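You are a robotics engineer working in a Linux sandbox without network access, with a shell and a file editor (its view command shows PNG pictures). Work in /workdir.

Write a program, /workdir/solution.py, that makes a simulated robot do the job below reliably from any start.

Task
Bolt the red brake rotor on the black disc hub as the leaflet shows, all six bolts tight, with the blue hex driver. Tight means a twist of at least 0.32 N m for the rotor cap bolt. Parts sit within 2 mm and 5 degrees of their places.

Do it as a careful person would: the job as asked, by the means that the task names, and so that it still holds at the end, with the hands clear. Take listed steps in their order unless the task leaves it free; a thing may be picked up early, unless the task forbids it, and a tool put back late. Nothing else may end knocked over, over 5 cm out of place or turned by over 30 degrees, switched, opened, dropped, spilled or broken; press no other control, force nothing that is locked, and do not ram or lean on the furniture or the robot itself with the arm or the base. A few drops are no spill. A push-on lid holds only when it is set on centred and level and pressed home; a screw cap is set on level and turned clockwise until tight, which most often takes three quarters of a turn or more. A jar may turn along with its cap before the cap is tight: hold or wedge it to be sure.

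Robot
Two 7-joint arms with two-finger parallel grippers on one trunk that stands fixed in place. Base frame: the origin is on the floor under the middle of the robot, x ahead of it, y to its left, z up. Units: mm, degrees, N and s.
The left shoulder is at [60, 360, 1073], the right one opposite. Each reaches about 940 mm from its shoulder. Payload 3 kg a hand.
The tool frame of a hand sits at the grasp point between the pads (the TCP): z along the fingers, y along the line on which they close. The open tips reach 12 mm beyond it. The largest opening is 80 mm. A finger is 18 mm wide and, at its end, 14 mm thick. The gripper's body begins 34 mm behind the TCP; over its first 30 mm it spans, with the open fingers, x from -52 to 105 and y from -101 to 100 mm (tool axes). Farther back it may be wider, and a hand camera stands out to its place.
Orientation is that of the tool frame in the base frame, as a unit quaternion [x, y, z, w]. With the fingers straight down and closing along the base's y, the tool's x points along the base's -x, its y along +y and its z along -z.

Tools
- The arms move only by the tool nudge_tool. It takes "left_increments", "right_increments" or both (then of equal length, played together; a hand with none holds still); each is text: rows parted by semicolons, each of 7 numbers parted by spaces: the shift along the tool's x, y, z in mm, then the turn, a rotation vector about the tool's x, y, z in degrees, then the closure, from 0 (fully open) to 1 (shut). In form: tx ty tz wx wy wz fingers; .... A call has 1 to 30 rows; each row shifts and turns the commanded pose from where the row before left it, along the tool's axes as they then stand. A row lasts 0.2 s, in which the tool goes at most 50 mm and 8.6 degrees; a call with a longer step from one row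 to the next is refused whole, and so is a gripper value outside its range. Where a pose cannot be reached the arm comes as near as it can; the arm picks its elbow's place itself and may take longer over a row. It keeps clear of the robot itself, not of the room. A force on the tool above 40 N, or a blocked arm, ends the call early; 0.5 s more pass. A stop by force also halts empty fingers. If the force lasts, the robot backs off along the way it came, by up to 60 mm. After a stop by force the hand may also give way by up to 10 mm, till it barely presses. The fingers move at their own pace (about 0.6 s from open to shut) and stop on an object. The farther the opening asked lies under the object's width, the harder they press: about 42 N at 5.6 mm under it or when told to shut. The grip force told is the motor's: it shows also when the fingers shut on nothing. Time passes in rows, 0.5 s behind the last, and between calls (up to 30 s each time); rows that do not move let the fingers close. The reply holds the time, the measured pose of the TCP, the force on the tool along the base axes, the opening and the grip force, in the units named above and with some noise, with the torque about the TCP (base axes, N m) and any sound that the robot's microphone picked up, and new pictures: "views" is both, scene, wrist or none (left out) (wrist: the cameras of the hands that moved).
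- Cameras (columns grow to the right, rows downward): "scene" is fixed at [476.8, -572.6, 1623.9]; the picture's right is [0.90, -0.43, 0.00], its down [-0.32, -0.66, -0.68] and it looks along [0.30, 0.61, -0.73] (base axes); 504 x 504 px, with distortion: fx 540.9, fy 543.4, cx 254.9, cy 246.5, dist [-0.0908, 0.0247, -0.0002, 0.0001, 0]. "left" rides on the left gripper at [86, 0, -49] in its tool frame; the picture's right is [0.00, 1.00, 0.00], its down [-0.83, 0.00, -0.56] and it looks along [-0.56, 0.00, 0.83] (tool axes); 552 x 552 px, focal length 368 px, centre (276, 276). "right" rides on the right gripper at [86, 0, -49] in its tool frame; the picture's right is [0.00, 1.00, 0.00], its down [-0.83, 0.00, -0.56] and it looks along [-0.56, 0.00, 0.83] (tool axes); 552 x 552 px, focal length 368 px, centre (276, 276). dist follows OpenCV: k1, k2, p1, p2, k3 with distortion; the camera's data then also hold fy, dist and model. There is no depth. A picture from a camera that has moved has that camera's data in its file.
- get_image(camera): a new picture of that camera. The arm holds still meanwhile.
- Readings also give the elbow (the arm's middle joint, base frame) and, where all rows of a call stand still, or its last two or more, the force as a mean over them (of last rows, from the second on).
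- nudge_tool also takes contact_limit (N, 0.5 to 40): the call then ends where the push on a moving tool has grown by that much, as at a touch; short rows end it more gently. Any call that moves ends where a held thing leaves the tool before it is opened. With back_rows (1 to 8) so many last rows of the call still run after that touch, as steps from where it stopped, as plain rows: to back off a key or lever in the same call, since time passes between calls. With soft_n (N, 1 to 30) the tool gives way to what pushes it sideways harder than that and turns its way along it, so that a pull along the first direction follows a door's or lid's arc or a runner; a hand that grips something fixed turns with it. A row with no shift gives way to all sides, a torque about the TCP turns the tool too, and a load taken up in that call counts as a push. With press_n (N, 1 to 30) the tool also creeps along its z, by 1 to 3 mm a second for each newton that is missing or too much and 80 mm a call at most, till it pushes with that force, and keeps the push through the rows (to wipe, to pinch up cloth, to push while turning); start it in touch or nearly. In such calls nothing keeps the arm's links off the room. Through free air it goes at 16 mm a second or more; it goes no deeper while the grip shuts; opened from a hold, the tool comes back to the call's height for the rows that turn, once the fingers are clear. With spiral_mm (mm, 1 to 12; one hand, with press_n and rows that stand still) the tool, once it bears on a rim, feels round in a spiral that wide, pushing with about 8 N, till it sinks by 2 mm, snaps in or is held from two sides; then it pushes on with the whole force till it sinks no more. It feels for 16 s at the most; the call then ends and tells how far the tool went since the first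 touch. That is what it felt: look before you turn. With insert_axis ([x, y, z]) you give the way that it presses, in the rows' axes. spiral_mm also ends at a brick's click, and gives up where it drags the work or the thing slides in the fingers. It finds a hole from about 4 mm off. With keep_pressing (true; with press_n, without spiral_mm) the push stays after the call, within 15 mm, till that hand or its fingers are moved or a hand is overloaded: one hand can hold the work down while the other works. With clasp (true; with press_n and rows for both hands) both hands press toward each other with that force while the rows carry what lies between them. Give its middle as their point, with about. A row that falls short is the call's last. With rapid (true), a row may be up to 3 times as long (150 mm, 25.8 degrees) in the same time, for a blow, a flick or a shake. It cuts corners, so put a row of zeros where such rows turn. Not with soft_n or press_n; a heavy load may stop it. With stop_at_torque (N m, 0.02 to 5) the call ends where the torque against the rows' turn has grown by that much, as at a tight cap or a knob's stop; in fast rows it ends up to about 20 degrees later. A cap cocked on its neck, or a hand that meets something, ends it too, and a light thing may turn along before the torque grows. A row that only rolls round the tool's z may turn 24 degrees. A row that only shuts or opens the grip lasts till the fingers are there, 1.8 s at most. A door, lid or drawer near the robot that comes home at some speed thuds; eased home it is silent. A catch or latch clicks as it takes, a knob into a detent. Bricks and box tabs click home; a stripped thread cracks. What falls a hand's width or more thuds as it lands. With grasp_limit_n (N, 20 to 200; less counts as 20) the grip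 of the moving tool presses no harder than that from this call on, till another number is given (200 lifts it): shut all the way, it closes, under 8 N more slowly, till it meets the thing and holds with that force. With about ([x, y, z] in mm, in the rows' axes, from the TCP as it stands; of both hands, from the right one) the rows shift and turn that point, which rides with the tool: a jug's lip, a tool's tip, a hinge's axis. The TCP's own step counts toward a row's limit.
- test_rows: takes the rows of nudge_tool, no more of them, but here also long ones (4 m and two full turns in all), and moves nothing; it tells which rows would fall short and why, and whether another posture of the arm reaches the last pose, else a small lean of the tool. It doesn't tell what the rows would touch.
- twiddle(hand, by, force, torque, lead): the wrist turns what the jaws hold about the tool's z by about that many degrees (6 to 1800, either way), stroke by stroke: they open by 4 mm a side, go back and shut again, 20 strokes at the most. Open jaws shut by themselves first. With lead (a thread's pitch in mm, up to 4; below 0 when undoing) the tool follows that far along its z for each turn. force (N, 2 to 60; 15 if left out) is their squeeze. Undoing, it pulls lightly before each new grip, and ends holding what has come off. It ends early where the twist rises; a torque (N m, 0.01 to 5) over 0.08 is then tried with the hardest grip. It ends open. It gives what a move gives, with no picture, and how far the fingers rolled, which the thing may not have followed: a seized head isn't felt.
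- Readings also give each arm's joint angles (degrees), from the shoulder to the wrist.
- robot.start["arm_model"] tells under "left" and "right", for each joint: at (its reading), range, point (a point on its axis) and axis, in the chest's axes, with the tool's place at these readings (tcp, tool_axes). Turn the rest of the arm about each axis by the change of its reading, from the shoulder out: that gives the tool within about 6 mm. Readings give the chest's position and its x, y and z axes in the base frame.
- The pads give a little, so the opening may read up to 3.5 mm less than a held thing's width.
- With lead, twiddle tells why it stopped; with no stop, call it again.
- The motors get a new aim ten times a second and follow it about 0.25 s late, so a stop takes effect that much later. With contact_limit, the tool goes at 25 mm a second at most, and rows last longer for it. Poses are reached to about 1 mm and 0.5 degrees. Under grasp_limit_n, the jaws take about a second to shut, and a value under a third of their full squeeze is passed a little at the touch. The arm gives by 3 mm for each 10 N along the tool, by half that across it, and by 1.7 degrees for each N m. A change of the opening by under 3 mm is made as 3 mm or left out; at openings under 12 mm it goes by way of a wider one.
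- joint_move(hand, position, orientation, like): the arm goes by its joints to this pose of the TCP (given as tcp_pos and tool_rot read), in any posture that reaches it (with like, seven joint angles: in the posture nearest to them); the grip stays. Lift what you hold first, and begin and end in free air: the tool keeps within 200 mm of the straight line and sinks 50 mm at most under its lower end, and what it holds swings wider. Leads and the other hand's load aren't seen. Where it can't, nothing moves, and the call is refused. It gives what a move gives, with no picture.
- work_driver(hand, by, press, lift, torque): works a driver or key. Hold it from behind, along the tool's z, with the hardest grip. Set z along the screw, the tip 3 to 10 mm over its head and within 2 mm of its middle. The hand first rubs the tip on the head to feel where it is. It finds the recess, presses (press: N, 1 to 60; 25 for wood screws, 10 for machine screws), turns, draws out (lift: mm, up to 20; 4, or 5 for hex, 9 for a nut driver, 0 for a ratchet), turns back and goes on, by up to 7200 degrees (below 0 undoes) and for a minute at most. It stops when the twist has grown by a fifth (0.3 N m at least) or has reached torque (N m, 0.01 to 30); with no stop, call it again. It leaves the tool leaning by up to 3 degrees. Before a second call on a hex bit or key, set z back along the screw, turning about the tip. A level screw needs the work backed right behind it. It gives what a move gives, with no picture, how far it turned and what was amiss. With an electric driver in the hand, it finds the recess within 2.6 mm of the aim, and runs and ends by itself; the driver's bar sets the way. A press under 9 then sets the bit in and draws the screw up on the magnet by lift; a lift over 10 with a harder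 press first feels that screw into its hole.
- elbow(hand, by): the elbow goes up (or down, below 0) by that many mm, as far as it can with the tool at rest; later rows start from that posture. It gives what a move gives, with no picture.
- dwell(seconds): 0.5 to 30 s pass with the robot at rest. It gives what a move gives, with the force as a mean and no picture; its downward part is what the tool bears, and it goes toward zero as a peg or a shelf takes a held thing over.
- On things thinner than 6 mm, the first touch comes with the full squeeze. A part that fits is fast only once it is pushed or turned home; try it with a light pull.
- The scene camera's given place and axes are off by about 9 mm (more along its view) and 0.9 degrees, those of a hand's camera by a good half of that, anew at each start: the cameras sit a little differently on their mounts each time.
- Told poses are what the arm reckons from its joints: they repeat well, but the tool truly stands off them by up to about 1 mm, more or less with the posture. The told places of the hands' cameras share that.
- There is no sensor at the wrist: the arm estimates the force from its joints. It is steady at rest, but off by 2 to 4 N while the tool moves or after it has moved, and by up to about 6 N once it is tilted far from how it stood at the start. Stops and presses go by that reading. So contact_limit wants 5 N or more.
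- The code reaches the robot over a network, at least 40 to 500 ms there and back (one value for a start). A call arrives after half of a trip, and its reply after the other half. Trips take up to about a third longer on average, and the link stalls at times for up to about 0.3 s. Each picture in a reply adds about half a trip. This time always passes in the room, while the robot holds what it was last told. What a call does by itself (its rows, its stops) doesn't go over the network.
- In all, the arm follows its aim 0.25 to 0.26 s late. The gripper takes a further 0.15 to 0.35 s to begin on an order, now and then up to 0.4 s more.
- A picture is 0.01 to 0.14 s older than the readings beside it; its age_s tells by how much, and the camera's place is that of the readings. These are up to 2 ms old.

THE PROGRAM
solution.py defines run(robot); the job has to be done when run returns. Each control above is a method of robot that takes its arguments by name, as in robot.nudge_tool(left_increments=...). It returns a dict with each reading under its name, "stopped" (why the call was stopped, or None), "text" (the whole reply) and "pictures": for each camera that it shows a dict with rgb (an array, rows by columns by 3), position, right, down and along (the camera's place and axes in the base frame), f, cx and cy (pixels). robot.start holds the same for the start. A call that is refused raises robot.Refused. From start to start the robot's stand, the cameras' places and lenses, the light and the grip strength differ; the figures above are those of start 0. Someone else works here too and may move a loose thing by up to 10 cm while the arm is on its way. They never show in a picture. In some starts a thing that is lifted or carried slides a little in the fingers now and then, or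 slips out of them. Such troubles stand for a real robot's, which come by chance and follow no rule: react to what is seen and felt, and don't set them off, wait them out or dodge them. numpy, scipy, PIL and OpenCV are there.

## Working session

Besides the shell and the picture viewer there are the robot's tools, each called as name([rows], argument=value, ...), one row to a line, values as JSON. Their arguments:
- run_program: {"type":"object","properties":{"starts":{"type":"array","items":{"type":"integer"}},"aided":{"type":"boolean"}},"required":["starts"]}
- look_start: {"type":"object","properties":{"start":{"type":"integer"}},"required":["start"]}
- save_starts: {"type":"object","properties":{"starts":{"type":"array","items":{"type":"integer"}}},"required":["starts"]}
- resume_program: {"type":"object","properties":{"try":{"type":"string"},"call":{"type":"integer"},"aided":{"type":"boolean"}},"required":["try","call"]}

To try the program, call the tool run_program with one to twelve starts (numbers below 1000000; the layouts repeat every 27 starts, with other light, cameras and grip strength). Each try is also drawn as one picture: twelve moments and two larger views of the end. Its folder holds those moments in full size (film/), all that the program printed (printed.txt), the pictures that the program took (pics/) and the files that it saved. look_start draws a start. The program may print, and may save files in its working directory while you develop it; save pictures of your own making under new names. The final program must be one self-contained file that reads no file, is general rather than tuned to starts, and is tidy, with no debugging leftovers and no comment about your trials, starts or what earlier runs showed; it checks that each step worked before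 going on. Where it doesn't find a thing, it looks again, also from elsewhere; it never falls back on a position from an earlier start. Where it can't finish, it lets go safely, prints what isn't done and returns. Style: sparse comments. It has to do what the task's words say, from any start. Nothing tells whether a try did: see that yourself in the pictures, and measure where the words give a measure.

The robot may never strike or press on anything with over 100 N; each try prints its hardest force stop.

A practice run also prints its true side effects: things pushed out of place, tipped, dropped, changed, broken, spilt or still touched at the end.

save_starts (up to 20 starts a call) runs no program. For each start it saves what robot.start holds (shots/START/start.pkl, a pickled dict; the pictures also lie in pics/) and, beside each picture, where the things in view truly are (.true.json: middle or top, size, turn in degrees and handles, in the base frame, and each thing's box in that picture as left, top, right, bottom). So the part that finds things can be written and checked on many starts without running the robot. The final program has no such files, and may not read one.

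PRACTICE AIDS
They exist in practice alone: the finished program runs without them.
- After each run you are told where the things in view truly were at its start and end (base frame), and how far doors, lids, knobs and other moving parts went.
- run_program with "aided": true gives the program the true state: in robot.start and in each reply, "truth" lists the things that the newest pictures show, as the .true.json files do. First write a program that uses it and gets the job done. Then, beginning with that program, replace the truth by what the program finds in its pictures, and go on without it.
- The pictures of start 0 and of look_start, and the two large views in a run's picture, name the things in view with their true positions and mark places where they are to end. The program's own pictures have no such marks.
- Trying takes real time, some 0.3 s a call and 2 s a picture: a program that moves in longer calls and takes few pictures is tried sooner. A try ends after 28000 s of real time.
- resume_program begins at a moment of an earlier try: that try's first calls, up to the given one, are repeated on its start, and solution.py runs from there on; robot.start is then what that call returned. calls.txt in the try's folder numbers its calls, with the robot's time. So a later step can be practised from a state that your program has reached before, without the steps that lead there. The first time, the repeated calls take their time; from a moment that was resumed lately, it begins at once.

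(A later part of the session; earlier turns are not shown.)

```bash
cd /workdir; awk '$1>=96 && $1<=146' runs/059_start214/trace.txt | cut -c1-200; grep glint runs/059_start214/trace.txt | head -3
```

```text
  96  170.2     r go 1 <722.70 -0.20 1021.10 y18.64 t0.26> e [ 0.17 -0.24 -0.04] f [-0.80 -0.90 1.30] tw 0.10 w 13.70 g 0.00  
  97  176.9     r go 30 <740.50 -269.40 856.60 y170.36 t0.23> e [0.6  0.29 1.52] f [-0.80 -0.20 1.30] tw 0.05 w 13.70 g 0.10  
  98  177.9     r go 2 <740.30 -269.70 856.10 y170.37 t0.23> e [ 0.4  -0.01  1.02] f [-0.60 -0.60 0.80] tw 0.12 w 13.70 g 0.00  
  99  177.9     look 30 e [ 0.4  -0.01  1.02] [0.12 0.02 0.45]
  99  177.9 seen rack <739.46 -200.10 826.28 y-0.03 t0.00> 0.87 moved [-0.52 -0.41  0.  ] tried 0
  99  177.9 seen bolt <739.60 -270.05 831.28 y0.00 t0.00> 0.85 moved [0.18 0.05 0.  ] tried 0
 100  179.5     r go 4 <739.70 -270.00 842.80 y169.90 t0.23> e [0.1  0.05 0.72] f [-0.70 -0.80 1.70] tw 0.06 w 13.70 g 0.10  
 101  182.0     r go 11 <740.10 -269.50 839.00 y169.90 t0.23> e [0. 0. 0.] f [-1.00 -1.10 2.00] tw 0.14 w 13.70 g 0.20 stopped in row 10 (right hand): the force on the tool changed by as much as was a
 102  183.8     r go 7 <740.10 -269.60 839.00 y169.90 t0.23> e [0. 0. 0.] f [-0.80 -1.30 2.20] tw 0.20 w 13.70 g 0.30 stopped in row 6 (right hand): the force on the tool changed by as much as was ask
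 102  183.8 felt [ 0.5   0.45 -0.08]
 103  184.6     r go 1 <739.90 -269.40 840.10 y169.90 t0.23> e [-0.2  0.2  0.3] f [-0.90 -1.20 1.20] tw 0.08 w 13.70 g 0.10  
 104  185.8     r go 1 <739.90 -269.40 840.20 y169.90 t0.23> e [-0.2  0.2  0.4] f [-0.90 -1.20 1.20] tw 0.09 w 7.00 g 32.10  
 105  186.6     r go 1 <739.90 -269.40 840.20 y169.90 t0.23> e [-0.2  0.2  0.4] f [-0.80 -1.20 1.20] tw 0.09 w 7.00 g 31.70  
 106  188.2     r go 5 <739.50 -269.30 852.70 y169.90 t0.23> e [-0.6  0.3 -0.1] f [-0.20 0.90 -0.20] tw -0.23 w 7.00 g 32.30  
 106  188.2 ===== take_bolt
 107  192.2     r go 17 <704.80 -22.10 957.10 y99.49 t0.26> e [-0.58  0.92 -1.42] f [-0.40 -0.30 1.00] tw -0.10 w 7.00 g 31.70  
 108  192.2     look 31 e [-0.58  0.92 -1.42] [-0.29  0.15 -0.1 ]
 108  192.2 seen rotor <701.85 -2.01 930.99 y-17.45 t0.00> 0.54 moved [-0.01  0.12 -0.64] tried 0
 108  192.2 seen bolt <704.53 -21.37 948.20 y-0.10 t0.33> 0.77 moved [-0.22  0.6   0.  ] tried 0
 109  193.6     r go 3 <706.30 -24.30 955.60 y99.49 t0.26> e [ 0.61  0.19 -0.28] f [-0.50 0.30 2.00] tw 0.16 w 7.00 g 32.20  
 110  194.8     r go 3 <706.30 -24.30 955.60 y99.49 t0.26> e [ 0.61  0.19 -0.28] f [-0.60 0.30 2.00] tw 0.14 w 7.00 g 31.80  
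 111  196.1     r go 3 <705.20 -24.00 955.60 y99.49 t0.23> e [-0.49  0.49 -0.28] f [0.10 -0.10 1.80] tw 0.07 w 7.00 g 32.00  
 112  199.4     r go 15 <705.20 -23.80 951.30 y99.49 t0.23> e [0. 0. 0.] f [-0.40 0.30 2.10] tw 0.09 w 7.00 g 31.80 stopped in row 14 (right hand): the force on the tool changed by as much as was aske
 113  201.2     r go 8 <705.10 -23.90 951.30 y99.98 t0.16> e [0. 0. 0.] f [-0.50 0.00 2.20] tw 0.03 w 7.00 g 31.70 stopped in row 6 (right hand): the force on the tool changed by as much as was asked;
 113  201.2 depth 2.22 [-0.59  0.59 -1.58] <0.81 -0.06 8.89 y99.57 t0.00>
 114  202.7     r go 1 <705.10 -23.90 951.30 y99.98 t0.16> e [0. 0. 0.] f [-0.40 0.00 2.00] tw -0.04 w 13.90 g 0.10  
 115  204.5     r go 6 <705.70 -24.20 973.60 y99.98 t0.16> e [ 0.6 -0.3  0.3] f [-1.10 0.50 0.70] tw -0.15 w 13.90 g 0.10  
 116  205.7     r go 3 <705.70 -24.20 972.20 y99.49 t0.16> e [0.01 0.29 0.32] f [-0.90 1.10 1.60] tw -0.02 w 13.90 g 0.20  
 117  205.7     look 32 e [0.01 0.29 0.32] [-0.17  0.02 -0.08]
 117  205.7 seen rotor <701.75 -2.18 931.07 y-17.42 t0.00> 0.63 moved [-0.1  -0.17  0.08] tried 0
 117  205.7 seen bolt <706.05 -25.43 941.07 y0.00 t0.00> 0.35 moved [ 0.64 -1.56  0.  ] tried 0
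 117  205.7 ===== start_bolt
 117  205.7 plan 0 0 38.01 <739.44 -242.10 839.08 y-170.03 t0.00> <718.71 11.84 948.87 y-140.42 t0.00>
 118  206.8     r go 1 <705.70 -24.20 972.30 y99.49 t0.16> e [0.   0.14 0.26] f [-1.00 1.10 1.60] tw -0.00 w 13.90 g 0.00  
 119  211.0     r go 18 <738.80 -242.60 854.60 y-170.24 t0.36> e [-0.64 -0.5  -0.48] f [0.90 -0.50 1.90] tw 0.11 w 13.90 g 0.10  
 120  211.0     look 33 e [-0.64 -0.5  -0.48] [ 0.22  0.13 -0.16]
 120  211.0 seen rack <739.39 -200.00 826.28 y-0.05 t0.00> 0.82 moved [-0.07  0.1   0.  ] tried 0
 120  211.0 seen bolt <739.79 -241.84 831.28 y0.00 t0.00> 0.80 moved [0.44 0.16 0.  ] tried 0
 121  212.6     r go 4 <739.20 -242.00 841.60 y-170.24 t0.34> e [-0.59 -0.16 -0.48] f [-1.20 -0.30 2.00] tw 0.13 w 13.90 g 0.00  
 122  215.1     r go 11 <739.40 -241.80 839.20 y-170.24 t0.26> e [0. 0. 0.] f [-1.00 0.20 2.00] tw 0.06 w 13.90 g 0.00 stopped in row 9 (right hand): the force on the tool changed by as much as was as
 123  216.7     r go 7 <739.20 -241.90 839.30 y-170.24 t0.26> e [0. 0. 0.] f [-1.20 0.20 1.60] tw 0.03 w 13.90 g 0.00 stopped in row 5 (right hand): the force on the tool changed by as much as was ask
 123  216.7 felt [-0.59 -0.06  0.22]
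 124  217.6     r go 1 <739.20 -242.10 840.00 y-170.24 t0.34> e [ 0.  -0.2 -0.1] f [-1.70 0.10 1.00] tw -0.01 w 13.90 g 0.20  
 125  218.7     r go 1 <739.20 -242.10 839.90 y-170.24 t0.36> e [ 0.  -0.2 -0.2] f [-1.40 -0.60 0.70] tw 0.06 w 6.80 g 32.00  
 126  219.6     r go 1 <739.20 -242.10 839.90 y-170.24 t0.36> e [ 0.  -0.2 -0.2] f [-1.30 -0.70 0.60] tw 0.06 w 6.80 g 31.70  
 127  221.2     r go 5 <739.40 -242.00 852.60 y-170.24 t0.36> e [ 0.2 -0.1 -0.5] f [0.20 -0.40 0.10] tw -0.18 w 6.80 g 32.00  
 127  221.2 ===== take_bolt
 128  225.2     r go 17 <716.70 11.50 955.90 y-140.38 t0.16> e [-0.79  0.67 -1.47] f [-0.50 0.50 1.60] tw 0.12 w 6.80 g 32.40  
 129  225.2     look 34 e [-0.79  0.67 -1.47] [-0.06 -0.13  0.04]
 129  225.2 seen rotor <701.73 -2.27 931.36 y-17.43 t0.00> 0.58 moved [-0.02 -0.1   0.29] tried 0
 129  225.2 seen bolt <715.64 10.87 947.60 y0.04 t0.14> 0.78 moved [-1.53 -0.99  0.  ] tried 0
 130  226.6     r go 3 <718.70 12.70 954.60 y-140.38 t0.16> e [-1.01  0.26 -1.06] f [-0.60 0.30 2.30] tw 0.15 w 6.80 g 32.10  
 131  227.8     r go 3 <719.40 12.00 954.70 y-140.38 t0.16> e [-0.31 -0.44 -0.96] f [-0.90 0.70 2.10] tw 0.03 w 6.80 g 31.90  
 132  229.0     r go 3 <720.00 12.60 956.10 y-140.38 t0.16> e [0.29 0.16 0.44] f [-0.50 1.00 1.40] tw -0.11 w 6.80 g 31.70  
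 133  231.8     r go 15 <719.80 12.70 953.30 y-140.38 t0.16> e [0. 0. 0.] f [-0.50 1.20 2.10] tw -0.03 w 6.80 g 32.00 stopped in row 10 (right hand): the force on the tool changed by as much as was as
 134  233.7     r go 12 <719.90 12.60 953.30 y-140.38 t0.16> e [0. 0. 0.] f [-0.60 1.10 1.80] tw -0.05 w 6.80 g 32.00 stopped in row 6 (right hand): the force on the tool changed by as much as was ask
 134  233.7 depth -0.93 [0.19 0.16 0.64] <1.23 0.10 8.30 y-140.42 t0.00>
 135  235.3     r go 5 <715.20 18.00 958.60 y-140.38 t0.16> e [-0.05  0.16 -0.06] f [-0.20 -0.30 0.40] tw 0.03 w 6.80 g 32.30  
 136  238.7     r go 20 <715.40 18.10 953.40 y-140.38 t0.16> e [0. 0. 0.] f [-1.20 -0.40 1.80] tw 0.02 w 6.80 g 32.10 stopped in row 14 (right hand): the force on the tool changed by as much as was as
 137  240.5     r go 12 <715.40 18.20 953.40 y-140.38 t0.26> e [0. 0. 0.] f [-0.50 -0.10 1.60] tw -0.01 w 6.80 g 32.40 stopped in row 6 (right hand): the force on the tool changed by as much as was as
 137  240.5 flat -0.74 6.80
 138  242.9     r go 9 <719.30 11.20 958.00 y-140.38 t0.26> e [ 0.36 -0.61 -0.16] f [0.00 -0.90 1.60] tw 0.20 w 6.80 g 32.10  
 139  242.9     look 35 e [ 0.36 -0.61 -0.16] [-0.14  0.22  0.05]
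 139  242.9 seen rotor <701.70 -2.12 931.27 y-17.45 t0.00> 0.58 moved [-0.03  0.15 -0.09] tried 0
 139  242.9 seen bolt <718.99 11.28 948.87 y0.05 t0.26> 0.67 moved [0.74 0.81 0.  ] tried 0
 140  244.3     r go 3 <718.50 11.70 956.80 y-140.38 t0.41> e [-0.36 -0.18  0.4 ] f [-0.60 -1.20 1.40] tw 0.02 w 6.80 g 31.80  
 141  247.9     r go 15 <718.40 12.20 947.80 y-140.38 t0.41> e [-0.46  0.32  0.4 ] f [-0.80 -1.10 2.80] tw 0.17 w 6.80 g 31.90  
 141  247.9 depth 5.60 [-0.46  0.32 -5.6 ] <0.15 0.13 9.14 y-140.42 t0.00>
 142  249.4     r go 1 <718.40 12.20 947.80 y-140.38 t0.41> e [-0.46  0.32  0.4 ] f [-0.70 -1.30 2.80] tw 0.18 w 13.80 g 0.10  
 143  251.4     r go 6 <718.60 12.10 969.60 y-140.38 t0.41> e [ 0.2 -0.1 -0.2] f [-0.90 -0.30 0.50] tw -0.20 w 13.80 g 0.10  
 144  252.6     r go 3 <718.50 12.10 972.40 y-140.38 t0.41> e [-0.36  0.22 -0.  ] f [-0.60 -0.60 0.50] tw -0.14 w 13.80 g 0.00  
 145  252.6     look 36 e [-0.36  0.22 -0.  ] [ 0.25 -0.07  0.05]
 145  252.6 seen rotor <701.84 -2.18 931.21 y-17.46 t0.00> 0.67 moved [ 0.14 -0.06 -0.06] tried 0
 145  252.6 seen bolt <718.74 13.07 941.21 y0.00 t0.00> 0.24 moved [-0.06  1.24  0.  ] tried 0
 145  252.6 ##### TROUBLE the bolt is not where it should be
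 145  252.6 ===== trouble
 198  341.5 glint [715.14 -25.12 937.71] 0.28110883 score 19.95 [710.17 -23.88 934.18] [0.74 0.13 0.66]
 251  433.5 glint [714.51 -24.95 937.71] 0.32648763 score 22.70 [709.83 -23.94 934.28] [0.8  0.16 0.58]
 304  525.2 glint [714.72 -25.19 937.71] 0.3036109 score 21.44 [709.73 -23.95 934.04] [0.8  0.17 0.58]
```

```bash
cd /workdir; ls; wc -l dev/{a_head,b_vis,c_parts,d_arm,e_job}.py; ls runs | tail -30
```

```text
build.sh
dev
dev_018
dev_024
dev_031
dev_032
dev_033
dev_041
dev_047
dev_050
dev_053
dev_055
pics
resume.sh
runs
shots
solution.py
start0
v
   79 dev/a_head.py
  297 dev/b_vis.py
  146 dev/c_parts.py
  213 dev/d_arm.py
  885 dev/e_job.py
 1620 total
055_start182
055_start183
055_start184
055_start185
056_start200
056_start201
056_start202
056_start203
056_start204
056_start205
056_start206
056_start207
056_start208
056_start209
056_start210
056_start211
057_start204
058_start205
059_start212
059_start213
059_start214
059_start215
059_start216
059_start217
059_start218
059_start219
059_start220
059_start221
059_start222
059_start223
```

```bash
cd /workdir; cat dev/a_head.py dev/d_arm.py
```

```text
"""Bolts the brake rotor on the disc hub: the left arm sets the rotor, the right arm fits and drives the bolts."""
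from collections import namedtuple
from itertools import islice, product

import cv2
import numpy as np
from scipy.ndimage import map_coordinates
from scipy.optimize import differential_evolution, least_squares
from scipy.spatial.distance import cdist
from scipy.spatial.transform import Rotation

UP = np.array([0.0, 0.0, 1.0])
DOWN = np.diag([-1.0, 1.0, -1.0])


class Trouble(Exception):
    pass


def vec(x=0.0, y=0.0, z=0.0):
    return np.array([x, y, z], float)


def rot(axis, degrees):
    return Rotation.from_euler(axis, degrees, degrees=True).as_matrix()


def spin(vector):
    return Rotation.from_rotvec(vector, degrees=True).as_matrix()


def polar(radius, degrees, z=0.0):
    a = np.radians(degrees)
    return np.stack(np.broadcast_arrays(radius * np.cos(a), radius * np.sin(a), z), -1)


def bearing(v):
    return np.degrees(np.arctan2(v[1], v[0]))


def level(v):
    return np.hypot(v[..., 0], v[..., 1])


def wrap(angle, period=360.0):
    return (angle + period / 2) % period - period / 2


def unit(v):
    return v / (np.linalg.norm(v, axis=-1, keepdims=True) + 1e-9)


class Pose:
    def __init__(self, p, R=np.eye(3)):
        self.p, self.R = np.array(p, float), np.array(R, float)

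    def __call__(self, points):
        return np.asarray(points, float) @ self.R.T + self.p

    def __matmul__(self, other):
        return Pose(self(other.p), self.R @ other.R)

    def inverse(self):
        return Pose(-self.p @ self.R, self.R.T)

    def moved(self, shift, turn=(0, 0, 0)):
        return Pose(self.p + shift, spin(turn) @ self.R)

    @property
    def yaw(self):
        return bearing(self.R[:, 0])

    @property
    def tilt(self):
        return np.degrees(np.arccos(min(1.0, abs(self.R[2, 2]))))


def upright(p, yaw):
    return Pose(p, rot('z', yaw))


# ---------------------------------------------------------------- the arms

REACH, WRIST, KNUCKLE, ROLLS = 709.0, 207.0, 88.0, (-112, 195)
FINGERTIP, PAD_HEEL = 12.0, vec(-9, 0, -4.75)
GRIP_WIDTHS = {'rotor': (14.8, 19.8), 'bolt': (4.3, 9.3), 'driver': (14.5, 19.5), 'fallen part': (0.6, 14)}
# Boxes in the tool frame: the palm, the block on its back, the camera, the wrist and its knob.
HAND = [((-22, 22), (-104, 104), (-112, -34)), ((-52, 0), (-18, 18), (-85, -38)), ((0, 105), (-15, 15), (-104, -38)),
        ((-44, 44), (-44, 44), (-400, -100)), ((-75, -20), (-75, -20), (-150, -105))]
CORNERS = np.vstack([box(xs, ys, zs[1:]) for xs, ys, zs in HAND])


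def hand_pose(p, yaw, pitch=0.0):
    """Fingers down. At yaw 0 the camera is on the robot's side; a pitch swings the fingers away from the camera."""
    return Pose(p, rot('z', yaw) @ rot('y', -pitch) @ DOWN)


def gap(boxes, points):
    return min(np.linalg.norm(points - np.clip(points, *np.transpose(b)), axis=1).min(initial=999) for b in boxes)


def swept(boxes):
    """The room that these boxes of the tool take on their way in along the fingers."""
    return [(xs, ys, (-400, zs[1])) for xs, ys, zs in boxes]


def fingers(opening):
    return [((-9.2, 9.2), sorted(side * (opening / 2 + np.array(ys))), (-34, front)) for side in (1, -1)
            for ys, front in (((0, 14.5), FINGERTIP), ((8, 30), -4))]


def hand_clearance(tool, points):
    return gap(swept(HAND), tool.inverse()(points))


def finger_clearance(tool, opening, points):
    return gap(swept(fingers(opening)), tool.inverse()(points))


def lowest_fingertip(tool, opening):
    return tool(box((-9, 9), (-opening / 2 - 14, opening / 2 + 14), [FINGERTIP]))[:, 2].min()


class Arm:
    def __init__(self, robot, side):
        self.robot, self.side, self.hand = robot, side, 1 if side == 'right' else -1
        self.shoulder = robot.start['chest position'] + vec(60, -360 * self.hand)
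        self.closure, self.opening, self.floor, self.holds, self.mount = 0.0, 80.0, 988.0, None, np.zeros(6)
        self.load = vec()
        self.read(robot.start)
        self.aim = self.source = self.pose

    def read(self, reply):
        names = 'tcp_pos', 'tool_rot', 'gripper_width', 'ft_force', 'torque'
        p, quaternion, self.width, self.force, torque = (reply[f'{self.side}_{name}'] for name in names)
        self.pose = Pose(p, Rotation.from_quat(quaternion).as_matrix())
        self.twist = -self.pose.R[:, 2] @ torque

    def spare(self, pose):
        """How much farther the arm could stretch at this pose."""
        x, y, z = pose.inverse()(self.shoulder) + vec(z=WRIST)
        return REACH - np.hypot(z, np.hypot(x, y) - KNUCKLE)

    def sags(self, pose):
        """With the fingers nearly level and pointing away, the wrist's knuckle hangs down to the table."""
        return pose.R[:, 2] @ unit((pose.p - self.shoulder) * [1, 1, 0]) > 0.75

    def split(self, pose):
        """Place, lean (a rotation vector) and yaw, the yaw unwound to the wrist's range."""
        lean = unit(np.cross(pose.R[:, 2], UP)) * pose.tilt
        azimuth = bearing(pose.p - self.shoulder)
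        roll = self.hand * (bearing(spin(-lean) @ -pose.R[:, 0]) - azimuth)
        return np.r_[pose.p, lean, azimuth + self.hand * (wrap(roll - 45) + 45)]

    def can_roll(self, pose):
        return ROLLS[0] <= self.hand * (self.split(pose)[6] - bearing(pose.p - self.shoulder)) <= ROLLS[1]

    def reaches(self, pose):
        return self.spare(pose) >= 0 and self.can_roll(pose)

    def yaw_at(self, place, roll):
        return bearing(place - self.shoulder) + self.hand * roll

    def leaned(self, pose, pivot):
        """The pose, swung about the pivot toward the shoulder until the arm reaches it."""
        axis = unit(np.cross(UP, self.shoulder - pivot))
        for angle in np.arange(0, 45, 0.25):
            swung = Pose(pivot, spin(axis * angle)) @ pose.moved(-pivot)
            if self.spare(swung) >= 0:
                return swung
        raise Trouble(f'out of the {self.side} arm\'s reach')

    def increments(self, rows):
        texts = (' '.join(f'{v:.4f}' for v in (*row, self.closure)) for row in rows)
        return {f'{self.side}_increments': '; '.join(texts)}

    def send(self, rows, **options):
        """Runs the rows; tells whether one of the stops that were asked for ended them."""
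        reply = self.robot.nudge_tool(**self.increments(rows), **options)
        self.read(reply)
        stop = reply['stopped'] or ''
        if stop or 'out of reach' in reply['text']:
            self.aim = self.pose
        if self.holds and (np.clip(self.width, *GRIP_WIDTHS[self.holds]) != self.width or 'left the tool' in stop):
            lost, self.holds = self.holds, None
            raise Trouble(f'the {lost} is not in the fingers')
        if stop and 'asked' not in stop and 'left the tool' not in stop and 'contact_limit' not in options:
            raise Trouble(f'the {self.side} hand was {stop}')
        return bool(stop)

    def path(self, goals, mm, degrees):
        """Poses in small steps from the aim through the goals, and the rows that lead to them."""
        poses, start = [self.aim], self.split(self.aim)
        for end in map(self.split, goals):
            step = end - start
            n = int(np.ceil(max(np.linalg.norm(step[:3]) / mm, np.linalg.norm(step[3:]) / degrees) - 1e-3))
            poses += [Pose(s[:3], spin(s[3:6]) @ rot('z', s[6]) @ DOWN) for s in np.linspace(start, end, n + 1)[1:]]
            start = end
        steps = [a.inverse() @ b for a, b in zip(poses, poses[1:])]
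        return poses, [[*step.p, *Rotation.from_matrix(step.R).as_rotvec(degrees=True)] for step in steps]

    def go(self, *goals, mm=45.0, degrees=8.0, hold=0, **options):
        poses, rows = self.path(goals, mm, degrees)
        rows += [[0] * 6] * hold
        for first in range(0, len(rows), 30):
            self.aim = poses[min(first + 30, len(poses) - 1)]
            if self.send(rows[first:first + 30], **options):
                return True
        return False

    def raised(self, pose):
        """The pose drawn back along the fingers, or lifted if they lie flat, until hand and load clear everything."""
        hanging = np.vstack([CORNERS, vec(z=FINGERTIP), self.load if self.holds else vec()])
        back = -pose.R[:, 2] if pose.tilt < 45 else UP
        return self.leaned(pose.moved(back / back[2] * max(0, self.floor - pose(hanging)[:, 2].min())), pose.p)

    def travel(self, goal, **options):
        self.go(self.raised(self.aim), self.raised(goal), goal, **options)

    def manages(self, *goals):
        """Asks the robot whether the arm can travel to these poses in turn."""
        stations = [pose for goal in goals for pose in (self.raised(goal), goal, self.raised(goal))]
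        _, rows = self.path([self.raised(self.aim), *stations[:-1]], 150, 35)
        return len(rows) <= 30 and self.robot.test_rows(**self.increments(rows))['text'].startswith('every row')

    def correct(self):
        """Takes half of the measured miss into the aim; the other half is the joints' friction."""
        turn = Rotation.from_matrix(self.pose.R @ self.aim.R.T).as_rotvec(degrees=True)
        self.aim = self.aim.moved((self.pose.p - self.aim.p) / 2, turn / 2)

    def settle(self, goal):
        for _ in range(3):
            self.go(goal, mm=4, hold=2)
            if level(self.pose.p - goal.p) < 0.4:
                break
            self.correct()

    def roll(self, angle, pivot, step, before=(), after=0, **options):
        """Turns about the tool's z through a point of the tool, clockwise as seen from above."""
        n = int(np.ceil(abs(angle) / min(step, max(8, 100 / (level(pivot) + 0.1)))))
        self.aim = self.aim @ Pose(pivot + vec(z=sum(before)), rot('z', angle)) @ Pose(-pivot)
        rows = [[0, 0, z, 0, 0, 0] for z in before] + [[0, 0, 0, 0, 0, angle / n]] * n + [[0] * 6] * after
        return self.send(rows, about=pivot.round(2).tolist(), **options)

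    def touch(self, goal, mm=1.0, limit=5, slack=2):
        """Goes toward the goal until something is in the way; tells whether something is."""
        way = unit(goal.p - self.aim.p)
        for _ in range(3):
            before = self.pose.p
            if not self.go(goal, mm=mm, contact_limit=limit) or (self.pose.p - before) @ way < 1:
                break
        return (goal.p - self.pose.p) @ way > slack

    def open(self, width):
        self.closure, self.opening, self.holds = 1 - width / 80, width, None
        self.go(hold=1)

    def shut(self, name, points):
        self.closure = 1.0
        self.go(hold=1)
        self.holds, self.source, self.load = name, self.pose, self.pose.inverse()(points)
        self.go(hold=1)

    def let_go(self):
        """Sets what the hand holds down where it was taken, and opens."""
        if self.holds:
            self.travel(self.leaned(self.source.moved(UP * 60), self.source.p), mm=25, hold=2)
            self.touch(self.source.moved(-UP), 2, 7)
        self.open(self.opening)

    def look(self):
        view = View(self.robot.get_image(camera=self.side)['pictures'][self.side], self.pose.p, self.mount, self.width)
        self.pose = view.tool
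        self.correct()
        return view

    def vantage(self, target, distance, roll=0.0, pitch=0.0):
        R = hand_pose(target, self.yaw_at(target, roll), pitch).R
        return self.leaned(Pose(target - R @ CAMERA(vec(z=distance)), R), target)

    def look_at(self, *aim):
        self.travel(self.vantage(*aim), hold=2)
        return self.look()

    def look_round(self, target, distance, turns):
        views = [self.look_at(target, distance, *turn) for turn in turns]
        if not self.mount.any():
            seat_camera(views)
        return views

    def park(self):
        self.travel(hand_pose(vec(400, -400 * self.hand, 1150), 0))
```

```bash
cd /workdir; sed -n 1,450p dev/e_job.py
```

```text
# ---------------------------------------------------------------- the job

PLATE = [((-57, 57), (-62, 62), (-400, 400))]
LEAFLET = np.vstack([box([63 + z / 2], range(-270, 151, 15), [z - 48]) for z in range(0, 266, 15)])
SHAPES = {
    'hub': np.vstack([circle(r, vec(z=z)) for r, z in ((5, 15), (9.5, 10), (16, 4), (18, -90))]
                     + [circle(29, vec(z=z)) for z in range(-72, 0, 11)]
                     + [box(np.linspace(-57, 57, 17), np.linspace(-62, 62, 17), [-101]) @ rot('z', -30)]),
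    'rotor': np.vstack([circle(r, n=r) for r in (80, 65, 50, 35)]),
    'peg': np.vstack([cylinder(23, -20, -2), circle(12, vec(z=4))]),
    'rack': box((-7, 7), np.linspace(-82, 82, 25), (0, -10)),
    'bolt': np.vstack([cylinder(4, -HEAD_HEIGHT, 0), cylinder(2.5, -BOLT_LENGTH, -9)]),
    'driver': np.vstack([box(range(-39, 40, 6), (-8, 8), (-9.5, 9.5)), box([0], [0], range(-114, -9, 6))]),
    'block': np.vstack([box(*[range(-16, 17, 8)] * 2, (0, -20)), LEAFLET])}
LOOKOUTS = [(vec(), -10), (vec(0, 110), -40), (vec(0, -110), 30), (vec(100), 10), (vec(-100), 0)]
DRIVING_RANGE = 754.0
RIM_GRIPS = [hand_pose(polar(71.2, a, z), a + side) @ Pose(vec(), spin(lean))
             for z, a, side, lean in product((2, 6, 9.7), range(17, 360, 60), (90, -90), (vec(), *circle(12, n=4)))]
ORDER = (0, 120, 240, 180, 60, 300)
BOLT_GRIPS = [(least, *grip) for least in (8, 4) for grip in ((0, 0), (8, 3.5), (15, 4))]
PECKS, BESIDE = [vec(), vec(), vec(0.7), vec(-0.7)], vec(0, 7)
STARTED, SOCKET, TIP_GAP, SAG = 10.0, 3.2, 0.8, 0.7
WOUND_BACK = 185
GAPE = 17.0
# A fallen rod: where along it and how deep to pinch, how far and how aslant it enters its hole, and the best pinch.
Rod = namedtuple('Rod', 'name spots bite depth leans turn pitch')
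FALLEN_BOLT = Rod('bolt', (10.5, 6.5), 8.5, 4, (0, 5, 9, 13), 0, 0)
FALLEN_DRIVER = Rod('driver', (50, 35, 70, 20, 10), 5, 20, (0,), 180, -40)
PINCHES = [(0, -5.5), (0, 0), (0, 5.5), (10, 0), (15, 5.5), (22, 5.5), (28, 5.5), (-20, -5.5), (-40, -5.5), (-50, -5.5)]
SHOVES = list(product((0, 12, -12, 25, -25), (0, 3, -3), range(0, 360, 90), (0, 8, 15, 22, 28),
                      (15, -15, 27, -27, 39, -39)))
# The board's edge, and places to lay a thing down on the board or the table, in the rack's frame.
BOARD_EDGE = np.vstack([box([-70], range(-110, 450, 5), [0]), box(range(-70, 170, 5), [-110], [0])]) - UP * RACK_HEIGHT
FREE_SPOTS = [*box((45, 30, 60), (-70, -40, -10, 20), [-RACK_HEIGHT]), vec(20, -150, -RACK_HEIGHT - 9)]
SPIRAL = sorted((vec(1.1 * (i + j / 2), 0.95 * j) for i, j in product(range(-4, 5), repeat=2)), key=level)[:37]
PATIENCE, STEPS = 12, 70


def over_head(head, yaw, pitch, offset):
    """The fingertips end just short of a bolt head's underside; the bolt lies offset toward the camera."""
    R = hand_pose(head, yaw, pitch).R
    depth = HEAD_HEIGHT - TIP_GAP - (9 - offset) * np.sin(np.radians(pitch))
    return Pose(head - UP * depth - R @ vec(offset, 0, FINGERTIP), R)


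def seen(name, model, view, guesses, free=FLAT, reaches=(6, 4, 2.5, 2), least=0.45):
    """The model's pose in the picture, fitted from the first guess that leads to a good match, or else the best."""
    best, found = least, None
    for guess in guesses:
        pose = fit(model, [view], guess, free, reaches)
        score = match(model, [view], pose)
        if score >= best:
            best, found = score, pose
        if best > least + 0.12:
            break
    dbg('seen', name, found or pose, best if found else score, 'moved', (found or pose).p - guesses[0].p, 'tried', [g is guess for g in guesses].index(True))  #D
    if not found:
        raise Trouble(f'the {name} is not where it should be')
    return found


def around(pose):
    return [pose.moved(shift) for shift in sorted(box(*[range(-6, 7, 3)] * 2, [0]), key=level)]


def slid(view, held, droops=(0,)):
    """The poses that a held thing may have come to in the fingers, the nearest first."""
    slides = sorted(box(droops, range(-24, 25, 4), (0, 4, 8, 12, -4)), key=lambda s: np.linalg.norm(s * [3, 1, 1]))
    return [view.tool @ Pose(vec(z=z), spin([x, y, 0])) @ held for x, y, z in slides]


class Job:
    def __init__(self, robot):
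        self.left, self.right = Arm(robot, 'left'), Arm(robot, 'right')
        self.at, self.board, self.home, self.first_hole = {}, None, None, None
        self.surveyed = self.mounted = self.inspected = False
        self.slots, self.heights, self.tight, self.layings_made = list(SLOTS), [], 0, 0
        self.taken = self.place = self.bolt = self.handle = self.tip = None

    def next_step(self):
        due, started = 3 if self.tight < 3 else 6, len(self.heights)
        driving = self.surveyed and self.tight < due <= started
        if self.right.holds == 'driver':
            return self.tighten if driving and abs(self.handle.p[0]) < 13 else self.return_driver
        if not self.surveyed:
            return self.survey
        if self.tight == 6 and not self.inspected:
            return self.inspect
        if self.at['driver'].R[2, 2] < 0.94:
            return self.recover_driver
        if not self.mounted:
            return self.mount_rotor if self.room_for_hub(self.at['hub'].p) > -5 else self.move_hub
        if self.right.holds:
            return self.start_bolt
        if driving or abs(wrap(self.at['driver'].yaw - self.home.yaw, 180)) > 20:
            return self.take_driver
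        if started + len(self.slots) < 6:
            return self.recover_bolt
        return self.take_bolt if started < 6 else None

    def heads(self):
        return ([self.at['rack'](slot) + UP * HEAD_HEIGHT for slot in self.slots]
                + [self.hole(number, height) for number, height in enumerate(self.heights)])

    def obstacles(self, *without):
        things = [pose(SHAPES[name]) for name, pose in self.at.items() if name not in without]
        return np.vstack(things + [circle(4, head, 8) for head in self.heads()])

    def room(self, tool, opening, points):
        """The margin by which the hand clears these points and the board, here and on its way."""
        way = [tool.moved(UP * z) for z in ((0,) if tool.tilt < 45 else (0, 30, 60, 90))]
        body = min(*(hand_clearance(t, points) - 3 for t in way), tool(CORNERS)[:, 2].min() - self.board)
        return min(body - 3, finger_clearance(tool, opening, points) - 1)

    # ------------------------------------------------------------ finding

    def seek(self, name, arm, centre, find, measure):
        """Looks round centre from one side after another, until a close look bears out what was found."""
        views = []
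        for shift, roll in LOOKOUTS:
            views.append(arm.look_at(centre + shift, 380, roll))
            guess = find(views, centre + shift)
            pose = guess and measure(guess)
            if pose:
                self.at[name] = pose
                dbg(name, pose)  #D
                return pose
        raise Trouble(f'the {name} was not found')

    def seek_colour(self, name, arm, centre, mark, size, measure):
        def find(views, at):
            return len(views) > 1 and densest(views[-2:], mark, size, vec(at[0], at[1], centre[2]), (240, 240, 72))

        return self.seek(name, arm, centre, find, measure)

    def look_closely(self, p, distance, *without):
        """Four pictures of a point, from the sides where there is room for the hand and nothing is in the way."""
        arm, others = self.right, self.obstacles(*without)

        def serves(aim):
            tool, sight = arm.vantage(*aim), [((-8, 8), (-8, 8), (0, aim[1] - 20))]
            return self.room(tool, arm.opening, others) > 5 and gap(sight, (tool @ CAMERA).inverse()(others)) > 0

        sides = (filter(serves, ((p, distance + d, roll, pitch) for d in (0, 60, 120) for pitch in (0, 20)))
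                 for roll in range(-100, 190, 10))
        aims = [aim for side in sides if (aim := next(side, None))]
        dbg('aims', [a[1:] for a in aims[::3]])  #D
        return [arm.look_at(*aims[i]) for i in np.linspace(0, len(aims) - 1, min(4, len(aims)), dtype=int)]

    def calibrated(self, arm, model, views, guess):
        before = arm.mount.copy()
        pose = fit(model, views, guess, reaches=(8, 5, 3, 2), calibrate=True)
        dbg('cal', arm.mount, [match(model, [v], pose) for v in views])  #D
        if match(model, views, pose) > 0.5:
            return pose
        arm.mount[:] = before

    def locate_rotor(self, arm, centre, distance, turns):
        def measure(guess):
            views = arm.look_round(guess.p, distance, turns)
            guess = densest(views, RED, 30, guess.p, (48, 48, 48))
            guess = guess and hunt(views, ROTOR_SKETCH, guess.p, 30, 80, 40)
            dbg('hunted', guess)  #D
            if self.board is None or self.mounted:
                return guess and self.calibrated(arm, ROTOR, views, upright(guess.p, guess.yaw))
            if guess:
                facing = sorted(views, key=lambda v: unit(guess.p - v.camera().p) @ guess.R[:, 2])[:2]
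                pose = fit(ROTOR, facing, guess, FREE)
                return pose if match(ROTOR, facing, pose) > 0.45 else None

        return self.seek_colour('rotor', arm, centre, RED, 30, measure)

    def locate_rack(self, centre):
        def measure(guess):
            views = self.right.look_round(guess.p, 240, ((0, 15), (-50,), (60,)))
            guess = find_rack(views[0], guess.p, 30, self.board)
            guess = guess and fit(RACK, views[:1], guess, FLAT, (10, 6))
            if 'rack' not in self.at:
                return guess and self.calibrated(self.right, RACK, views, guess)
            pose = guess and fit(RACK, views, guess, FLAT)
            return pose if pose and match(RACK, views, pose) > 0.4 else None

        return self.seek('rack', self.right, centre,
                         lambda views, at: find_rack(views[-1], at, 220, self.board), measure)

    def locate_driver(self, centre):
        def measure(guess):
            if guess.p[2] > self.board + 80:
                views = self.right.look_round(guess.p, 190, ((70,), (10,)))
                guess = densest(views, BLUE, 15, guess.p, (40, 40, 40)) or guess
                guess = fit(HANDLE, views, hunt(views, DRIVER_SKETCH[:1], guess.p, 25, 0, 100), reaches=(10, 6, 3, 2))
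                dbg('handle', guess, match(HANDLE, views, guess))  #D
                if match(HANDLE, views, guess) > 0.5 and abs(guess(TIP)[2] - self.board) < 8:
                    return guess
            views = self.look_closely(guess.p, 220, 'driver')
            guess = densest(views, BLUE, 15, guess.p, (40, 40, 40))
            pose = guess and fit(DRIVER, views, hunt(views, DRIVER_SKETCH, guess.p, 25, 180, 100), FREE)
            dbg('fallen', pose, pose and [match(DRIVER, [view], pose) for view in views])  #D
            return pose if pose and np.mean([match(DRIVER, [view], pose) for view in views]) > 0.45 else None

        return self.seek_colour('driver', self.right, centre, BLUE, 15, measure)

    def locate_bolt(self):
        """Looks on the board and the rotor for glints that are no known bolt, then closely at the brightest."""
        rack, rotor = self.at['rack'], self.at['rotor']
        grid = rack(box(np.arange(-110, 170, 2.5), np.arange(-200, 360, 2.5), np.r_[-24:12:3, 108:117:3]))
        radius = level(grid - rotor.p)
        grid = grid[np.where(grid[:, 2] > rotor.p[2], (radius > 15) & (radius < 82), radius > 70)]
        for head in self.heads():
            grid = grid[level(grid - head) > 9]
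        for shift in (vec(), vec(0, -110), vec(0, 130)):
            middle = vec(*(rack.p + rotor.p)[:2] / 2, self.board) + shift
            views = [self.right.look_at(middle, 320, roll) for roll in (-70, -10, 70, 140)]
            for _ in range(2):
                glints = np.sort([view.sample('glint', view.project(grid)) for view in views], 0)[1:].prod(0)
                p = grid[np.argmax(glints)]
                if glints.max() < 0.05 ** 3:
                    break
                score, bolt = fit_loose_bolt(self.look_closely(p, 140), p)
                dbg('glint', p, glints.max() ** (1 / 3), 'score', score, bolt(vec(z=-6.5)), bolt.R[:, 2])  #D
                if score > 8 and all(np.linalg.norm(bolt.p - head) > 7 for head in self.heads()):
                    return bolt
                grid = grid[np.linalg.norm(grid - p, axis=1) > 10]
        raise Trouble('a bolt was not found')

    def measure_hub(self, arm, guess):
        views = [arm.look_at(guess.p, 170, roll, 8) for roll in (-30, 30)]
        pose, square = fit_hub(views, guess), self.at['rack'].yaw - 30
        pose = upright(pose.p, square + wrap(pose.yaw - square, 60))
        dbg('hub', pose, match(HUB_HOLES, views, pose), match(HUB_BODY, views, pose))  #D
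        return pose if match(HUB_HOLES, views, pose) > 0.45 else None

    def locate_hub(self, arm, centre):
        z = self.board + HUB_HEIGHT
        return self.seek('hub', arm, vec(centre[0], centre[1], z - 40),
                         lambda views, at: find_hub(views[-1], at, 130, z), lambda guess: self.measure_hub(arm, guess))

    def locate_assembly(self):
        hub = self.at['hub']
        rotor = self.locate_rotor(self.right, hub.p, 190, ((10, 15), (-60,), (90,), (170,)))
        self.at['rotor'] = upright(rotor.p, hub.yaw + wrap(rotor.yaw - hub.yaw, 60))
        self.at['hub'] = self.at['rotor'].moved(-2 * UP)

    def hub_is_covered(self):
        offset = self.at['rotor'].p - self.at['hub'].p if 'hub' in self.at else vec(np.inf)
        return level(offset) < 90 and offset[2] > -25

    def survey(self):
        for arm in (self.left, self.right):
            if arm.holds != 'bolt':
                arm.let_go()
            arm.park()
            if not arm.holds:
                arm.open(68)
        if self.mounted:
            self.locate_assembly()
        else:
            rotor = self.locate_rotor(self.left, vec(720, 130, 870), 235, ((0, 12), (-50,), (50,)))
            self.board = self.at.setdefault('peg', rotor).p[2] - PEG_HEIGHT
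            self.left.floor = self.right.floor = self.board + HUB_HEIGHT + 38
            self.left.park()
        rack = self.locate_rack(vec(700, -170, self.board))
        driver = self.locate_driver(vec(rack.p[0] + 80, rack.p[1], self.board + 60))
        self.home = self.home or driver
        self.at.setdefault('block', upright(driver(TIP) + UP * BLOCK_HEIGHT, rack.yaw))
        if not self.hub_is_covered():
            self.locate_hub(self.right, self.at['hub'].p if 'hub' in self.at else (rotor.p + rack.p) / 2 + vec(30))
        self.surveyed = True

    # ------------------------------------------------------------ the hub

    def room_for_plate(self, p):
        swing, others = polar(8, bearing(p - self.right.shoulder)), self.obstacles('hub')
        return min(gap(PLATE, upright(at, self.at['hub'].yaw + 30).inverse()(others)) for at in (p, p + swing))

    def room_for_hub(self, p):
        """The least margin of the hub at p: to the driver's upright reach, the other things and the board's edge."""
        rack = self.at['rack']
        return min(DRIVING_RANGE - level(p - self.right.shoulder), min(level(p - rack(slot)) for slot in SLOTS) - 128,
                   level(p - self.at['block'].p) - 125, rack.inverse()(p)[0] + 42)

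    def move_hub(self):
        hub = self.at['hub']
        places = [p for p in hub.p + box(np.arange(-240, 121, 3), np.arange(-150, 151, 3), [0])
                  if DRIVING_RANGE - 50 < level(p - self.right.shoulder) < DRIVING_RANGE]
        margins = [min(self.room_for_hub(p), self.room_for_plate(p) - 5, 10) for p in places]
        margin, place = max(zip(margins, places), key=lambda pair: pair[0] - 0.01 * level(pair[1] - hub.p))
        dbg('place', place, margin)  #D
        if margin < -2:
            raise Trouble('there is no room for the hub within reach')
        corners = [hub.p + (place - hub.p) * share for share in (0.5, vec(1, 0), vec(0, 1))]
        corner = max(corners, key=lambda corner: min(self.room_for_plate(p) for end in (hub.p, place)
                                                     for p in np.linspace(corner, end, 6, endpoint=False)))
        self.carry_hub(hub, [corner, place])

    def carry_hub(self, hub, stations):
        """The hub is too heavy to pinch, so it hangs by its flange on the heels of the pads."""
        arm, others = self.right, self.obstacles('hub')

        def hook(yaw):
            R = hand_pose(hub.p, yaw, 40).R
            return Pose(hub.p + polar(-13.5, yaw, UNDER_FLANGE - 2.5) - R @ PAD_HEEL, R)

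        yaw = max((arm.yaw_at(hub.p, roll) for roll in (0, -20, 20, -40, 40)),
                  key=lambda yaw: min(hand_clearance(hook(yaw), others), 15, arm.spare(hook(yaw).moved(UP * 30))))
        ahead = polar(1, yaw)
        arm.open(80)
        arm.travel(hook(yaw) @ Pose(vec(z=-45)), hold=2)
        hub = seen('hub', FLANGES, arm.look(), [hub], (0, 1, 2), least=0.2)
        grip = hook(yaw)
        if arm.touch(grip, 3, 8):
            raise Trouble('the fingers met the hub')
        arm.settle(grip)
        try:
            arm.open(38)
            unloaded, grip = arm.force[2], grip.moved(3 * ahead)
            arm.go(grip.moved(UP * 2), grip.moved(UP * 28), mm=2, hold=3)
            dbg('borne', unloaded - arm.force[2], arm.width)  #D
            if arm.width > 46 or unloaded - arm.force[2] < 12:
                raise Trouble('the hub does not hang on the fingers')
            for station in stations:
                if arm.touch(grip.moved(station - hub.p + 21 * ahead + UP * 28), 5, 9, slack=6):
                    raise Trouble('the hub met something')
        finally:
            self.set_hub_down(Pose([*arm.aim.p[:2], grip.p[2]], grip.R), ahead)
        self.at['hub'] = hub.moved(stations[-1] - hub.p)

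    def set_hub_down(self, grip, ahead):
        """The hub hangs aslant and lands on its far edge; the hand comes back with it as it rights itself."""
        arm = self.right
        free = grip.moved(-28 * ahead - UP)
        if arm.pose.p[2] > grip.p[2] + 8:
            arm.go(grip.moved(UP * 22), grip.moved(UP * 8 - 24 * ahead), mm=1.5)
        arm.settle(free)
        for _ in range(3):
            if arm.pose.p[2] > free.p[2] + 1.5:
                arm.correct()
                arm.go(free, hold=2)
        arm.open(80)
        if arm.touch(free @ Pose(vec(z=-45)), 4, 7):
            raise Trouble('the fingers do not come free of the hub')

    # ------------------------------------------------------------ the rotor

    def take_rotor(self, seat):
        """Takes the rotor by its brake track, between two spokes; gives its pose in the hand."""
        arm, rotor, others = self.left, self.at['rotor'], self.obstacles('rotor')

        def merit(grip):
            pick, place = rotor @ grip, seat @ grip
            if not (arm.reaches(pick) and arm.reaches(place)) or lowest_fingertip(pick, 28) < self.board - 1:
                return -np.inf
            room = min(self.room(pick, 28, others), self.room(place, 28, others), 12)
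            return room - 0.02 * level(pick.p - arm.shoulder) - grip.p[2] - 2 * grip.tilt - 100 * (room < 0)

        arm.open(28)
        grips = sorted(RIM_GRIPS, key=merit, reverse=True)
        grip = next((g for g in grips if merit(g) > -100 and arm.manages(rotor @ g, seat @ g)), None)
        dbg('grip', grip, grip and merit(grip), merit(grips[0]))  #D
        if not grip:
            raise Trouble('there is no room for the hand at the rotor')
        arm.travel(rotor @ grip.moved(UP * 30), hold=2)
        rotor = seen('rotor', ROTOR, arm.look(), around(rotor), FREE)
        if arm.touch(rotor @ grip, 4, 8):
            raise Trouble('the fingers met the rotor')
        arm.shut('rotor', rotor(circle(80)))
        arm.go(arm.aim.moved(rotor.R[:, 2] * 20), mm=4)
        return grip.inverse()

    def mount_rotor(self):
        arm, hub = self.left, self.at['hub']
        self.right.park()
        if not self.hub_is_covered():
            hub = self.at['hub'] = self.measure_hub(arm, hub) or self.locate_hub(arm, hub.p)
        if self.room_for_hub(hub.p) < -8:
            raise Trouble('the hub stands badly for the work')
        yaw = self.at['rotor'].yaw
        seat = upright(hub.p + 2 * UP, yaw + wrap(hub.yaw - yaw, 60))
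        held = self.take_rotor(seat)
        arm.travel((seat @ held.inverse()).moved(UP * 30), mm=25, degrees=5, hold=2)
        for height in (6, 4.5):
            view = arm.look()
            held = view.tool.inverse() @ seen('rotor', ROTOR, view, slid(view, held, (0, -5, 5)), FREE)
            arm.go((seat @ held.inverse()).moved(UP * height), mm=3, hold=2, contact_limit=7)
        arm.touch((seat @ held.inverse()).moved(-UP * 4), 0.6, 6)
        rest = arm.pose(held.p)[2] - seat.p[2]
        dbg('set', rest, arm.pose @ held)  #D
        if rest > 3.5:
            raise Trouble('the rotor does not come to rest on the hub')
        arm.open(27)
        arm.go(arm.aim.moved(UP * 25), mm=5)
        views = [arm.look_at(hub.p, 190, roll, 5) for roll in (-30, 30)]
        rotor, cap = fit(ROTOR, views, seat, FREE), fit(CAP, views, hub, (0, 1))
        dbg('mounted', rotor, match(ROTOR, views, rotor), cap, match(CAP, views, cap), hub)  #D
        if match(ROTOR, views, rotor) < 0.45 or np.linalg.norm(rotor.p - cap.p - 2 * UP) > 1.2 or rotor.tilt > 1.5:
            raise Trouble('the rotor is not seated')
        self.at['rotor'], self.mounted = rotor, True
        self.first_hole = min(HOLES, key=lambda a: abs(wrap(hub.yaw + a - self.at['rack'].yaw + 90)))
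        arm.park()
        self.locate_assembly()

    # ------------------------------------------------------------ the bolts

    def hole(self, number, height=0.0):
        """A point over one of the holes, that high above the rotor."""
        return self.at['rotor'](polar(HOLE_RADIUS, self.first_hole + ORDER[number], height))

    def see_rotor(self, view):
        turned = [self.at['rotor'].moved(0, UP * angle) for angle in (0, -3, 3, -6, 6)]
        self.at['rotor'] = seen('rotor', ROTOR, view, turned, LEVEL, least=0.42)

    def see_rack(self, view):
        model = RACK + [head_at(slot + UP * HEAD_HEIGHT) for slot in self.slots]
        self.at['rack'] = seen('rack', model, view, around(self.at['rack']), least=0.4)

    def plan_bolt(self, head, neighbours):
        """How to take this bolt and how to hold it over its hole, clear of everything else."""
        arm, others, hole = self.right, self.obstacles(), self.hole(len(self.heights), STARTED)
        inward = bearing(self.at['rotor'].p - hole)
        for least, pitch, offset in BOLT_GRIPS:
            turns = (180, 170, 190) + (0, 10, -10) * (pitch == 0)
            places = {over_head(hole, inward + turn, pitch, offset): abs(wrap(turn, 180)) for turn in turns}
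            picks = [over_head(head, self.at['rack'].yaw + yaw, pitch, offset) for yaw in range(0, 360, 10)
                     if abs(wrap(yaw - 90, 180)) > 15]
            rooms = {p: min(hand_clearance(p.moved(UP * z), others) for z in (0, 15)) for p in picks
                     if arm.reaches(p) and finger_clearance(p, 13.5, neighbours) > 1.9}
            plans = {(pick, place): min(room, 22) - abs(arm.split(pick) - arm.split(place))[6] / 40 - skew / 3
                     for pick, room in rooms.items() if room > least
                     for place, skew in places.items() if arm.reaches(place)}
            if plans:
                dbg('plan', pitch, offset, max(rooms.values()), *max(plans, key=plans.get))  #D
                return max(plans, key=plans.get)
        raise Trouble('there is no room for the hand at the rack')

    def take_bolt(self):
        arm, rack = self.right, self.at['rack']
        slot, *others = sorted(self.slots, key=lambda slot: -level(rack(slot) - self.at['hub'].p))
        head = rack(slot) + UP * HEAD_HEIGHT
        neighbours = np.reshape([rack(circle(4, other + UP * 3)) for other in others], (-1, 3))
        pick, self.place = self.plan_bolt(head, neighbours)
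        arm.open(13.5)
        arm.travel(pick.moved(UP * 16), hold=2)
        view = arm.look()
        self.see_rack(view)
        self.taken, self.slots = slot, others
        bolt = seen('bolt', HEAD, view, [Pose(self.at['rack'](slot) + UP * HEAD_HEIGHT)], (0, 1), (4, 2))
        pick = pick.moved(bolt.p - head)
        arm.go(pick.moved(UP * 3), mm=4)
```

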